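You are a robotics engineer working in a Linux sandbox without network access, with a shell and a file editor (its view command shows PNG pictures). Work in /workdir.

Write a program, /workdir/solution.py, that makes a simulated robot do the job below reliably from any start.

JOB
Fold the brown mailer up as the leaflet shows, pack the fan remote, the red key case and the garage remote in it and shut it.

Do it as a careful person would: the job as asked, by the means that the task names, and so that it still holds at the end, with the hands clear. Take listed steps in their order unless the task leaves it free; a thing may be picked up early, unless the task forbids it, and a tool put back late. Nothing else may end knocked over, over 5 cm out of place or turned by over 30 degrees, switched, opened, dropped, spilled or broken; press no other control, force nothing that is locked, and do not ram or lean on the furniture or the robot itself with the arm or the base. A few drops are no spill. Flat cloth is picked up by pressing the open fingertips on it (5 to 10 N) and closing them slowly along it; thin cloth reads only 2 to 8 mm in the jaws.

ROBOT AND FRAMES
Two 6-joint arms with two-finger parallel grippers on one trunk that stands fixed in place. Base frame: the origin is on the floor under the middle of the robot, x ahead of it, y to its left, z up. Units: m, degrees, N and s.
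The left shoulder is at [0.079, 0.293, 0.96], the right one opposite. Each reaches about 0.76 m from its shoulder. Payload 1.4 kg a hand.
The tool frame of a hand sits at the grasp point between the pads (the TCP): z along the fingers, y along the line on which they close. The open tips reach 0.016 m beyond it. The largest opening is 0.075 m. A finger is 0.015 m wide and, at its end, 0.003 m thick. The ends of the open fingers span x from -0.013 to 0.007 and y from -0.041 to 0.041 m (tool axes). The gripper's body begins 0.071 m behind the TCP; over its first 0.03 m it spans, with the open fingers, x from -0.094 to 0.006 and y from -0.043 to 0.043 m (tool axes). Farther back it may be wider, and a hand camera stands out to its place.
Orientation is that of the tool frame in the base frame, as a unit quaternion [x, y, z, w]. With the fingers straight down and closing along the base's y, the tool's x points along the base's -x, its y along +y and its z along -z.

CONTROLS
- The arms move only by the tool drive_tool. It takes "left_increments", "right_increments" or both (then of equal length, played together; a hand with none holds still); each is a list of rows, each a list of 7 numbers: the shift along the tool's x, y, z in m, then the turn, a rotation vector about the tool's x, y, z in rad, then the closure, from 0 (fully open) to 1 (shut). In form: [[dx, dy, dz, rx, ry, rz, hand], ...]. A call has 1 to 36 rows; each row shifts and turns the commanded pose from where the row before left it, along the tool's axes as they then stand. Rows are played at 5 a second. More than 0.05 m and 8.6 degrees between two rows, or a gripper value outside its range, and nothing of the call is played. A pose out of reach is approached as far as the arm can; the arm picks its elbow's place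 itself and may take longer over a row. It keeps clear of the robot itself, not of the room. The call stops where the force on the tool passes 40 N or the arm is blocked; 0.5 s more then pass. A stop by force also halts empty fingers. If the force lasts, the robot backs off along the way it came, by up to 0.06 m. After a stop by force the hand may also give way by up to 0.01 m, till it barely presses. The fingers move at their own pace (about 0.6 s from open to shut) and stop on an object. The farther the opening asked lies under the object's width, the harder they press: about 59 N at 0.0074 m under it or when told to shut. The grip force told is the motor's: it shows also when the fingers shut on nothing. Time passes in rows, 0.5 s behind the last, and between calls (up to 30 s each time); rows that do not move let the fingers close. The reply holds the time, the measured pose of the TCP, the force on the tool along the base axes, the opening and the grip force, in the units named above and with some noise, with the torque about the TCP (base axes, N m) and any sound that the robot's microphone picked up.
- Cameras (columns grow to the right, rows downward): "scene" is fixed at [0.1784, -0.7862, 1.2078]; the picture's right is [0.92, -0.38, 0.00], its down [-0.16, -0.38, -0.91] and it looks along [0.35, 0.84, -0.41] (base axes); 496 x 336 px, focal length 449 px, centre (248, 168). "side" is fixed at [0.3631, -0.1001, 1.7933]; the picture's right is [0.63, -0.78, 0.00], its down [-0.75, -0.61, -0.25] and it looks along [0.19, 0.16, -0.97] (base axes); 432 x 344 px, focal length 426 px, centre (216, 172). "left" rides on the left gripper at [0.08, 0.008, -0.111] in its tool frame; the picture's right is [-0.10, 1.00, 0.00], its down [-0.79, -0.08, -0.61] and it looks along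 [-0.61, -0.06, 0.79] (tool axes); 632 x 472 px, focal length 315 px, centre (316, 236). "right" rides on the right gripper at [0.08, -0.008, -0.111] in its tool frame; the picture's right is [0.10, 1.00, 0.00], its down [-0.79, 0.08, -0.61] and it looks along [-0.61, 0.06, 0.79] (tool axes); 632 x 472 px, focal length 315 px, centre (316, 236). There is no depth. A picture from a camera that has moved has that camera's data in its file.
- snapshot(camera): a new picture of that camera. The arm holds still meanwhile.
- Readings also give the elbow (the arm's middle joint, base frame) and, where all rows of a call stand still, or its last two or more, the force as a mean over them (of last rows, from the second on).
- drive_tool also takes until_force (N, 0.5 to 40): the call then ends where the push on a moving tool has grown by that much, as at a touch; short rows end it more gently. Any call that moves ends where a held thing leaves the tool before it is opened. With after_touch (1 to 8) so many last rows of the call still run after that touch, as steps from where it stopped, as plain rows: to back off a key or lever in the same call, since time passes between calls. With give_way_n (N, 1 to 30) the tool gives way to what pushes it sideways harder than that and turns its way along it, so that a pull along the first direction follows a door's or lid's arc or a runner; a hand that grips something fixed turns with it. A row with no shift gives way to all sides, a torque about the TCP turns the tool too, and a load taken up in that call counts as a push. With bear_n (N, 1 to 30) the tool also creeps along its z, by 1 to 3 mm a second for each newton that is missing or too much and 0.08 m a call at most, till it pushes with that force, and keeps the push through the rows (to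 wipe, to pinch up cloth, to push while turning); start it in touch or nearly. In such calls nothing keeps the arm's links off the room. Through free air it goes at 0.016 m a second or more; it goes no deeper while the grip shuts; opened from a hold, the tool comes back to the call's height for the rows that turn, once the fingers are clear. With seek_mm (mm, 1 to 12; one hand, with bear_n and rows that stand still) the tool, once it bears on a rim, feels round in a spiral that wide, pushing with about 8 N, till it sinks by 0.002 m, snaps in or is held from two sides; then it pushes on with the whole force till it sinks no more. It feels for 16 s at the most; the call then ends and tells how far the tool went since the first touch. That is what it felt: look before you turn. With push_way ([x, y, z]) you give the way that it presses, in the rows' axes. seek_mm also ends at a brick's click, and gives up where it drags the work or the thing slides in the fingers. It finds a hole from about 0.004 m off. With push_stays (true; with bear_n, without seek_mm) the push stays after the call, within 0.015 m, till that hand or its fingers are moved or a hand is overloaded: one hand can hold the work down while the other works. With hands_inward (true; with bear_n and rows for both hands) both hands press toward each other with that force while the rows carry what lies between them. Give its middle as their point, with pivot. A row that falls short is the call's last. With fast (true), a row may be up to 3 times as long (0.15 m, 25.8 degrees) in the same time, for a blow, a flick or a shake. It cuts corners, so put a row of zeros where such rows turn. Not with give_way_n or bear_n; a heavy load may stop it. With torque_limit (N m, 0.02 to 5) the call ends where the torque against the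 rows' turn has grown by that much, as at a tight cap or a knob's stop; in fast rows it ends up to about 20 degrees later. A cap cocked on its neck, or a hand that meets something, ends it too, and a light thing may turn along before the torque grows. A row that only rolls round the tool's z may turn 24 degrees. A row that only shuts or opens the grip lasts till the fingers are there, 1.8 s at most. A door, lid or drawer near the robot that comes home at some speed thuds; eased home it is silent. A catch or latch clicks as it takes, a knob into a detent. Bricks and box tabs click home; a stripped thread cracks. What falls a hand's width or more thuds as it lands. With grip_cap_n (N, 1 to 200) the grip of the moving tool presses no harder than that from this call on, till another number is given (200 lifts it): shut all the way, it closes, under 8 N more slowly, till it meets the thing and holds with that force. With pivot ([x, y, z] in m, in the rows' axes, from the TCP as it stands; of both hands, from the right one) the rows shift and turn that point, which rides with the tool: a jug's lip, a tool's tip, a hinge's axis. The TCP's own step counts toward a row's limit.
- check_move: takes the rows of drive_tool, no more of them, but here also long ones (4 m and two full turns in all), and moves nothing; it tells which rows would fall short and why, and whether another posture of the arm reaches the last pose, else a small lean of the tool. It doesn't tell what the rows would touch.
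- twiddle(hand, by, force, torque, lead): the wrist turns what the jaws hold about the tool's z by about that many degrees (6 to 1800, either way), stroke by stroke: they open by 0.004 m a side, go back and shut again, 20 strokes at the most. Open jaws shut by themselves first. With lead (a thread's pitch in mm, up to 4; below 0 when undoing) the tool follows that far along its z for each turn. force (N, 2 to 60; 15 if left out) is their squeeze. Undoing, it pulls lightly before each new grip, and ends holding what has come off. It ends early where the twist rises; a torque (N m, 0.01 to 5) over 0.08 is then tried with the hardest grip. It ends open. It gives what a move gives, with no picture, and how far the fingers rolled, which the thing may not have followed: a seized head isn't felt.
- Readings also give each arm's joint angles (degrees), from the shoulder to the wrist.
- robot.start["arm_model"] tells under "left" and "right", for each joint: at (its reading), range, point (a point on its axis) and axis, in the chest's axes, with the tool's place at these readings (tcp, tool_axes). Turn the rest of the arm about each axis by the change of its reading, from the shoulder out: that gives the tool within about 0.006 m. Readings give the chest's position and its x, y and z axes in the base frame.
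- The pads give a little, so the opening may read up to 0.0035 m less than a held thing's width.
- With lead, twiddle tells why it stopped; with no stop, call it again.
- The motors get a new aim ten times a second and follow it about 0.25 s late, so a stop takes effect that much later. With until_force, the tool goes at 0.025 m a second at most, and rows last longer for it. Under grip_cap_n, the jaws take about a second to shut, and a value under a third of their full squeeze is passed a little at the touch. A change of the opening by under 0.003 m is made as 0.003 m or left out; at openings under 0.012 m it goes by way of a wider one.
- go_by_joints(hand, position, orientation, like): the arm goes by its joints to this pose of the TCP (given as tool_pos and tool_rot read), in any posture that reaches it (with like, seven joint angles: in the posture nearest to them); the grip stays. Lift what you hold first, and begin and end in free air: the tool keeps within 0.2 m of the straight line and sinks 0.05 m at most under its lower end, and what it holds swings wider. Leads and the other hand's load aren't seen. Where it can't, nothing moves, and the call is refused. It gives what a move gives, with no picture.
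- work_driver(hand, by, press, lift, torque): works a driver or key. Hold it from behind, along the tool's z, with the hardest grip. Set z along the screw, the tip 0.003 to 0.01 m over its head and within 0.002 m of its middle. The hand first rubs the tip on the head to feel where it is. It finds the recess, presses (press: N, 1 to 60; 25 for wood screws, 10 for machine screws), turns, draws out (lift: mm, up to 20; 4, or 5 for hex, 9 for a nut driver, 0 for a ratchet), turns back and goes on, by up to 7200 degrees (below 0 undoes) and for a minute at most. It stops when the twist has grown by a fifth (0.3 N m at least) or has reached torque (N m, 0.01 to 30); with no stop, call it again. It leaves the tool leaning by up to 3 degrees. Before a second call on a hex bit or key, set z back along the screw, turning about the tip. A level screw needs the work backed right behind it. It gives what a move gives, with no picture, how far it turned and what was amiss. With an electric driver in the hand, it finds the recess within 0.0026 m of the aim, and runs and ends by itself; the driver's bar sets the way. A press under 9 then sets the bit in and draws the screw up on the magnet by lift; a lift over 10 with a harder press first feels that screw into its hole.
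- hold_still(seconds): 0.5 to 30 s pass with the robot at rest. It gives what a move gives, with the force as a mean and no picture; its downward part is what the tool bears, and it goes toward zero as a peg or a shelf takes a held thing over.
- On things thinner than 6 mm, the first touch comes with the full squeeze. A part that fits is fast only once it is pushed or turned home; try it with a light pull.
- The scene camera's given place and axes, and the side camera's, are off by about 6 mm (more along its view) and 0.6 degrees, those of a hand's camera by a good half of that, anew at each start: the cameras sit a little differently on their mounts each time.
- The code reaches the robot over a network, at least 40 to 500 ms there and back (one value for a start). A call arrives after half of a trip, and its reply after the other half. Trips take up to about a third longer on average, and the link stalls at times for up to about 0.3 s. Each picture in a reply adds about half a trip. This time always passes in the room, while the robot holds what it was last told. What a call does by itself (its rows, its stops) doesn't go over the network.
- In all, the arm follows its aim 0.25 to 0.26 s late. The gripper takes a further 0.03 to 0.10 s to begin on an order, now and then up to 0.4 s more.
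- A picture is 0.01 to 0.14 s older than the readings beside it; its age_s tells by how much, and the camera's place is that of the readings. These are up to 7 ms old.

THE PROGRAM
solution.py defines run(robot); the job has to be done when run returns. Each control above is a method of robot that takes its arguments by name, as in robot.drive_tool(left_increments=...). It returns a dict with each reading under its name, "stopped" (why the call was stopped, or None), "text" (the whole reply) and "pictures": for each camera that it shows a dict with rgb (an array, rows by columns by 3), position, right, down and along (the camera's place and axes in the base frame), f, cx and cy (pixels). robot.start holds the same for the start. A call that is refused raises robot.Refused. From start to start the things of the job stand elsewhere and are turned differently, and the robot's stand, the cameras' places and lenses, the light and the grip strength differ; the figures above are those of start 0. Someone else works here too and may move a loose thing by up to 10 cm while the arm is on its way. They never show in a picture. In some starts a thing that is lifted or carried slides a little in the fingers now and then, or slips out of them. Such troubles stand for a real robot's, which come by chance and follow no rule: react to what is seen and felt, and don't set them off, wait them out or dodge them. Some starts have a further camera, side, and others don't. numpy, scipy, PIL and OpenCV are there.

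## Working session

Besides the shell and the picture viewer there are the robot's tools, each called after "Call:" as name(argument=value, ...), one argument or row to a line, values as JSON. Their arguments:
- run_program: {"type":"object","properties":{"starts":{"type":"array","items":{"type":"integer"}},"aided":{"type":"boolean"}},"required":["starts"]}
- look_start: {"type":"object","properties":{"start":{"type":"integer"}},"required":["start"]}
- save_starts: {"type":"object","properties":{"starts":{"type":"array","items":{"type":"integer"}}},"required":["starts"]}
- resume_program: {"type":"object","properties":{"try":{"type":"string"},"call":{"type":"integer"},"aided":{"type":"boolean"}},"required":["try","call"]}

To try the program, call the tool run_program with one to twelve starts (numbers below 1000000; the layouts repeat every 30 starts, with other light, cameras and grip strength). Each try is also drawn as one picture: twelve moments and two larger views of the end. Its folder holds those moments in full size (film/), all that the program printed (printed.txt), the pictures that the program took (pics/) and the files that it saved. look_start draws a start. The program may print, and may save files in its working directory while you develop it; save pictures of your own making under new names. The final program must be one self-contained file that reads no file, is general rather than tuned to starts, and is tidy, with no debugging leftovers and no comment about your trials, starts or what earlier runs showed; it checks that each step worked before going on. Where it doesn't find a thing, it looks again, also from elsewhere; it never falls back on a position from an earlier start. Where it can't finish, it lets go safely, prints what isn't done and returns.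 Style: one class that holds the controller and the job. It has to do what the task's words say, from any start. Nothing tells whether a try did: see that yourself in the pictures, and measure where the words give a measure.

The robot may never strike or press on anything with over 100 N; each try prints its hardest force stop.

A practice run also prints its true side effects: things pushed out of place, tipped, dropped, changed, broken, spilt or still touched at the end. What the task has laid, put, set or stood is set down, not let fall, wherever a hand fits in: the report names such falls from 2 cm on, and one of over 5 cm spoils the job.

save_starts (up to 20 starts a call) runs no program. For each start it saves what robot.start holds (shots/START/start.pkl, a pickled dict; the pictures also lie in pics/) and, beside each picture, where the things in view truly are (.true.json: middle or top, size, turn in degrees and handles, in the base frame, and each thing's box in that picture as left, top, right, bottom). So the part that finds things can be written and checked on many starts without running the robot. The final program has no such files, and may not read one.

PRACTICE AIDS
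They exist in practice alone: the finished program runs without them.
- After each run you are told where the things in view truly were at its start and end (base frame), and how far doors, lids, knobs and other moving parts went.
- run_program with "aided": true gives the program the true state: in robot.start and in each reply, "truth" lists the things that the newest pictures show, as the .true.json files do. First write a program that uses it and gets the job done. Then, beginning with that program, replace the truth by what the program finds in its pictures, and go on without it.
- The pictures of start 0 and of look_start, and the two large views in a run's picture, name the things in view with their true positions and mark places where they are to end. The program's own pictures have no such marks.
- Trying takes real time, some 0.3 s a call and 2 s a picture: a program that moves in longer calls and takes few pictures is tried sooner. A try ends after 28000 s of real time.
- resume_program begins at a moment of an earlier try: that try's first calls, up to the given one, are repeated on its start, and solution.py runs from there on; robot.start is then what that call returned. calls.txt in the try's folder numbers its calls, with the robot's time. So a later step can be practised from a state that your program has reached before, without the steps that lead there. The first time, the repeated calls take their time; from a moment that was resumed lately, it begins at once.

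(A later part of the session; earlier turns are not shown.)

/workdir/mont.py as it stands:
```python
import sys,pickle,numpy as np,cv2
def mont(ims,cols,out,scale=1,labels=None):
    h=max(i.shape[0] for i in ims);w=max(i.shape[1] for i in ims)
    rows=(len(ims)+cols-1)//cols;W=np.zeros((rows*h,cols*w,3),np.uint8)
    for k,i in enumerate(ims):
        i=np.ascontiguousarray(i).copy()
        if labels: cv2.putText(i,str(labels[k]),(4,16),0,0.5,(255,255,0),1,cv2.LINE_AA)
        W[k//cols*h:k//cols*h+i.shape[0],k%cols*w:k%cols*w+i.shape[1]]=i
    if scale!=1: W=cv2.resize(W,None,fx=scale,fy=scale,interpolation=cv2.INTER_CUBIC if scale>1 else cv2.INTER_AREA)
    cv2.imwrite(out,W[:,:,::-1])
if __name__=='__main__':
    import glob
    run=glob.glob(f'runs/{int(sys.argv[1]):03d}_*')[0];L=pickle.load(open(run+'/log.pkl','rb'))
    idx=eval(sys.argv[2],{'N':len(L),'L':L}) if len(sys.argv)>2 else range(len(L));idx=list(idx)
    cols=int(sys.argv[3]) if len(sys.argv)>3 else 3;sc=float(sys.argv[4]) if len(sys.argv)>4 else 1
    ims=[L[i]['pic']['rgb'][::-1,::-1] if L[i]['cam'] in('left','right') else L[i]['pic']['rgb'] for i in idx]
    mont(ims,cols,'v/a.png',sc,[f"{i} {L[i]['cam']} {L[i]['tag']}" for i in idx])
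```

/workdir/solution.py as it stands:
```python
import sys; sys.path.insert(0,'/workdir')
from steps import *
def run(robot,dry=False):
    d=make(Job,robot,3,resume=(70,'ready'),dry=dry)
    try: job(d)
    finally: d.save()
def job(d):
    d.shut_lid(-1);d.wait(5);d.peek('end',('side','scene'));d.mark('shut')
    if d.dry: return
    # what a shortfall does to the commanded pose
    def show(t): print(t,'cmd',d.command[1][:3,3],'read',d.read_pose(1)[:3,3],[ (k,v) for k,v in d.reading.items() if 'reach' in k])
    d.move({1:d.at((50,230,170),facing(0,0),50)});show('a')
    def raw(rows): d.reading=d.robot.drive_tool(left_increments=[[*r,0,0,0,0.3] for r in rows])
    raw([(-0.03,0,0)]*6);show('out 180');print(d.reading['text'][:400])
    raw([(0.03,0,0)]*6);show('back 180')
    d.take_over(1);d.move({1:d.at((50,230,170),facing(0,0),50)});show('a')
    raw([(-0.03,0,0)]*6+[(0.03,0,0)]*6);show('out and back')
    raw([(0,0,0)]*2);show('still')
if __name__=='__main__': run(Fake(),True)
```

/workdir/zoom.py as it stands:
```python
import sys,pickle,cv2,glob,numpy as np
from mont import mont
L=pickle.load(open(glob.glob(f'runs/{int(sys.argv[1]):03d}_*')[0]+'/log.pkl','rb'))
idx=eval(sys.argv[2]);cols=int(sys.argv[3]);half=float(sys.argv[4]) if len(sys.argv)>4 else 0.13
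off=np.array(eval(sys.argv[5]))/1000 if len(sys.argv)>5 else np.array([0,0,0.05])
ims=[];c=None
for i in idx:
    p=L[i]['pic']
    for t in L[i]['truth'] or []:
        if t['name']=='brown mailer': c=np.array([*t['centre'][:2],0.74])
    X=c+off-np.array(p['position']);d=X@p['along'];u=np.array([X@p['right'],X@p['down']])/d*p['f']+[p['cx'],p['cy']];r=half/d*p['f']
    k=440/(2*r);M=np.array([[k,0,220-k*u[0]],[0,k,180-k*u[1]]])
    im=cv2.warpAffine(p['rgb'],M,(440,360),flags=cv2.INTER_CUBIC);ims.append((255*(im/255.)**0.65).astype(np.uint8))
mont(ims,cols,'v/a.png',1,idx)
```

```bash
cd /workdir; cat runs/029_start3/solution.py; sed -n 28,62p job_old1.py | cut -c1-200; head -c 1800 runs/050_start3/printed.txt; grep -l -i "drag" runs/*/solution.py old/*; python3 zoom.py 29 "[1,2,4,5,7,8]" 3 0.22 "[0.05*1000,-60,20]"
```

```text
import sys; sys.path.insert(0,'/workdir')
from bench import *
from job import *
def run(robot,dry=False):
    d=make(Job,robot,3,dry=dry)
    try: job(d)
    finally: d.save()
def job(d):
    d.park(1)
    for i in range(5):
        a=d.angles['back'];end=min(52,max(28,a+36))
        d.pinch_up(-1,facing(90),(59,-115),(1,0),60,a,end)
        if d.dry: d.angles['back']=0.6*(end+min(a+2,6))
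        d.look('rel')
        if d.angles['back']>=31: break
    d.mark('back')
if __name__=='__main__': run(Fake(),True)
        self.move({side: [raised(self.aim[side], 0), raised(self.aim[side], by)]})

    def pinch_up(self, side, hand, crease, outward, length, angle, end, ahead=18):
        """Take a panel between its crease and its edge and tip it up about the crease."""
        crease, outward = np.array([*crease, 0.0]), np.array([*outward, 0.0])
        axis, finger, press = np.cross(outward, UP), -np.sign(hand[:, 1] @ outward), 15.0
        tilt = max(-2.5, angle - ahead)
        span = length * np.cos(np.radians(angle - tilt))
        wide = OPEN if tilt < 0 else span + 11

        def inner(inside, height, tilt, width, force=0.0):
            return self.at(crease - inside * outward + height * UP, turn(axis, tilt) @ hand, width, -force * UP, finger)

        def landed(width, height, force=0.0):
            aim = inner(9 - (wide - width) / 2 if tilt < 0 else 5, height + 2, tilt, width, force)
            return aim._replace(point=aim.point - [0, finger * 14 * (tilt < 0), 0])

        self.move({side: [raised(backed(landed(wide, 7), 30), 35), backed(landed(wide, 7), 30)]}, grip_cap_n=200)
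        self.move({side: landed(wide, 7)}, step=12)
        self.settle(side)
        self.move({side: [landed(wide, -1), landed(wide, 0.5, press)]}, step=4)
        self.move({side: [landed(width, 0.5, press) for width in (*np.linspace(wide, span, 4)[1:], span, span)]})
        self.move({side: [landed(span, 0.5, press)._replace(width=span - 18)] * 4}, grip_cap_n=11)
        width = self.read_width(side)
        inside = (crease - self.where(side, inner(0, 0, tilt, width).point)) @ outward
        self.note(f'w {width:.1f} inside {inside:.1f}')
        self.move({side: [inner(inside, 2, t, width, press)._replace(width=span - 18) for t in (tilt, end)]}, swing=3)
        self.wait(3)
        self.note(f'w {self.read_width(side):.1f}', look=True)
        opened = min(OPEN, width + 14)
        self.move({side: [inner(inside, 2, end, width, press * 0.7)._replace(width=opened)] * 3}, grip_cap_n=200)
        self.move({side: inner(inside, 2, end, width)._replace(width=opened)})
        self.move({side: [backed(self.aim[side], 35), raised(backed(self.aim[side], 35), 35)]})

    def hooked(self, panel, angles, edge, hand, width, finger, force, slope=0.0, depth=13.0):
    back  [1]  t 161.2 BW108 LID2 LFE1 LO1 RBE17 RO-4 RT3 RW6 | ([0.415, -0.037, 0.743], 1.0, 1)
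  [2] back t 171.1 BW57 LFE1 LO1 RBE6 RT1 RW2 | ([0.415, -0.037, 0.741], 1.0, 0)
== mark back call 84
    w 59.2 inside -3.9
    w 58.8  [4]  t 198.7 FW31 BW56 LFE1 RBE6 RT1 | ([0.415, -0.037, 0.741], 1.0, 0)
  [5] rel t 204.3 FW11 BW56 LFE1 RBE6 RT1 | ([0.416, -0.038, 0.741], 1.0, 0)
    w 59.2 inside -5.2
    w 57.7  [7]  t 226.9 FW52 BW56 LFE1 RBE6 RT1 | ([0.416, -0.038, 0.741], 1.0, 0)
  [8] rel t 232.5 FW26 BW56 LFE1 RBE6 RT1 | ([0.417, -0.038, 0.741], 1.0, 0)
    front  [10]  t 253.9 FW106 BW56 LFE1 RBE6 RT1 RW1 | ([0.418, -0.038, 0.741], 2.0, 0)
  [11] front t 262.0 FW62 BW56 LFE1 | ([0.418, -0.038, 0.741], 2.0, 0)
== mark front call 124
    ear  [13]  t 283.8 FW56 BW56 LFE1 RFE120 RBE6 RT1 | ([0.418, -0.038, 0.741], 2.0, 0)
  [14] front ear t 286.4 FW56 BW56 LFE1 RFE70 RBE6 RT1 | ([0.418, -0.038, 0.741], 2.0, 0)
    ear  [16]  t 298.8 FW56 BW51 LFE1 RFE69 RBE120 RT1 RW1 | ([0.418, -0.038, 0.741], 2.0, 0)
  [17] back ear t 301.4 FW56 BW51 LFE1 RBE70 RT1 RW1 | ([0.418, -0.038, 0.741], 2.0, 0)
== mark ears-1 call 142
    ear  [19]  t 327.0 FW55 BW51 LFE120 RFE69 RBE70 RT1 | ([0.418, -0.038, 0.741], 2.0, 0)
  [20] front ear t 329.5 FW55 BW51 LFE70 RFE69 RBE70 RT1 | ([0.418, -0.038, 0.741], 2.0, 0)
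    ear  [22]  t 341.9 FW55 BW51 LFE70 LBE115 RFE69 RBE70 | ([0.418, -0.038, 0.741], 2.0, 0)
  [23] back ear t 344.5 FW55 BW51 LFE70 LBE67 RFE69 RBE70 | ([0.418, -0.038, 0.741], 2.0, 0)
== mark ears1 call 160
runs/033_start3/solution.py
```

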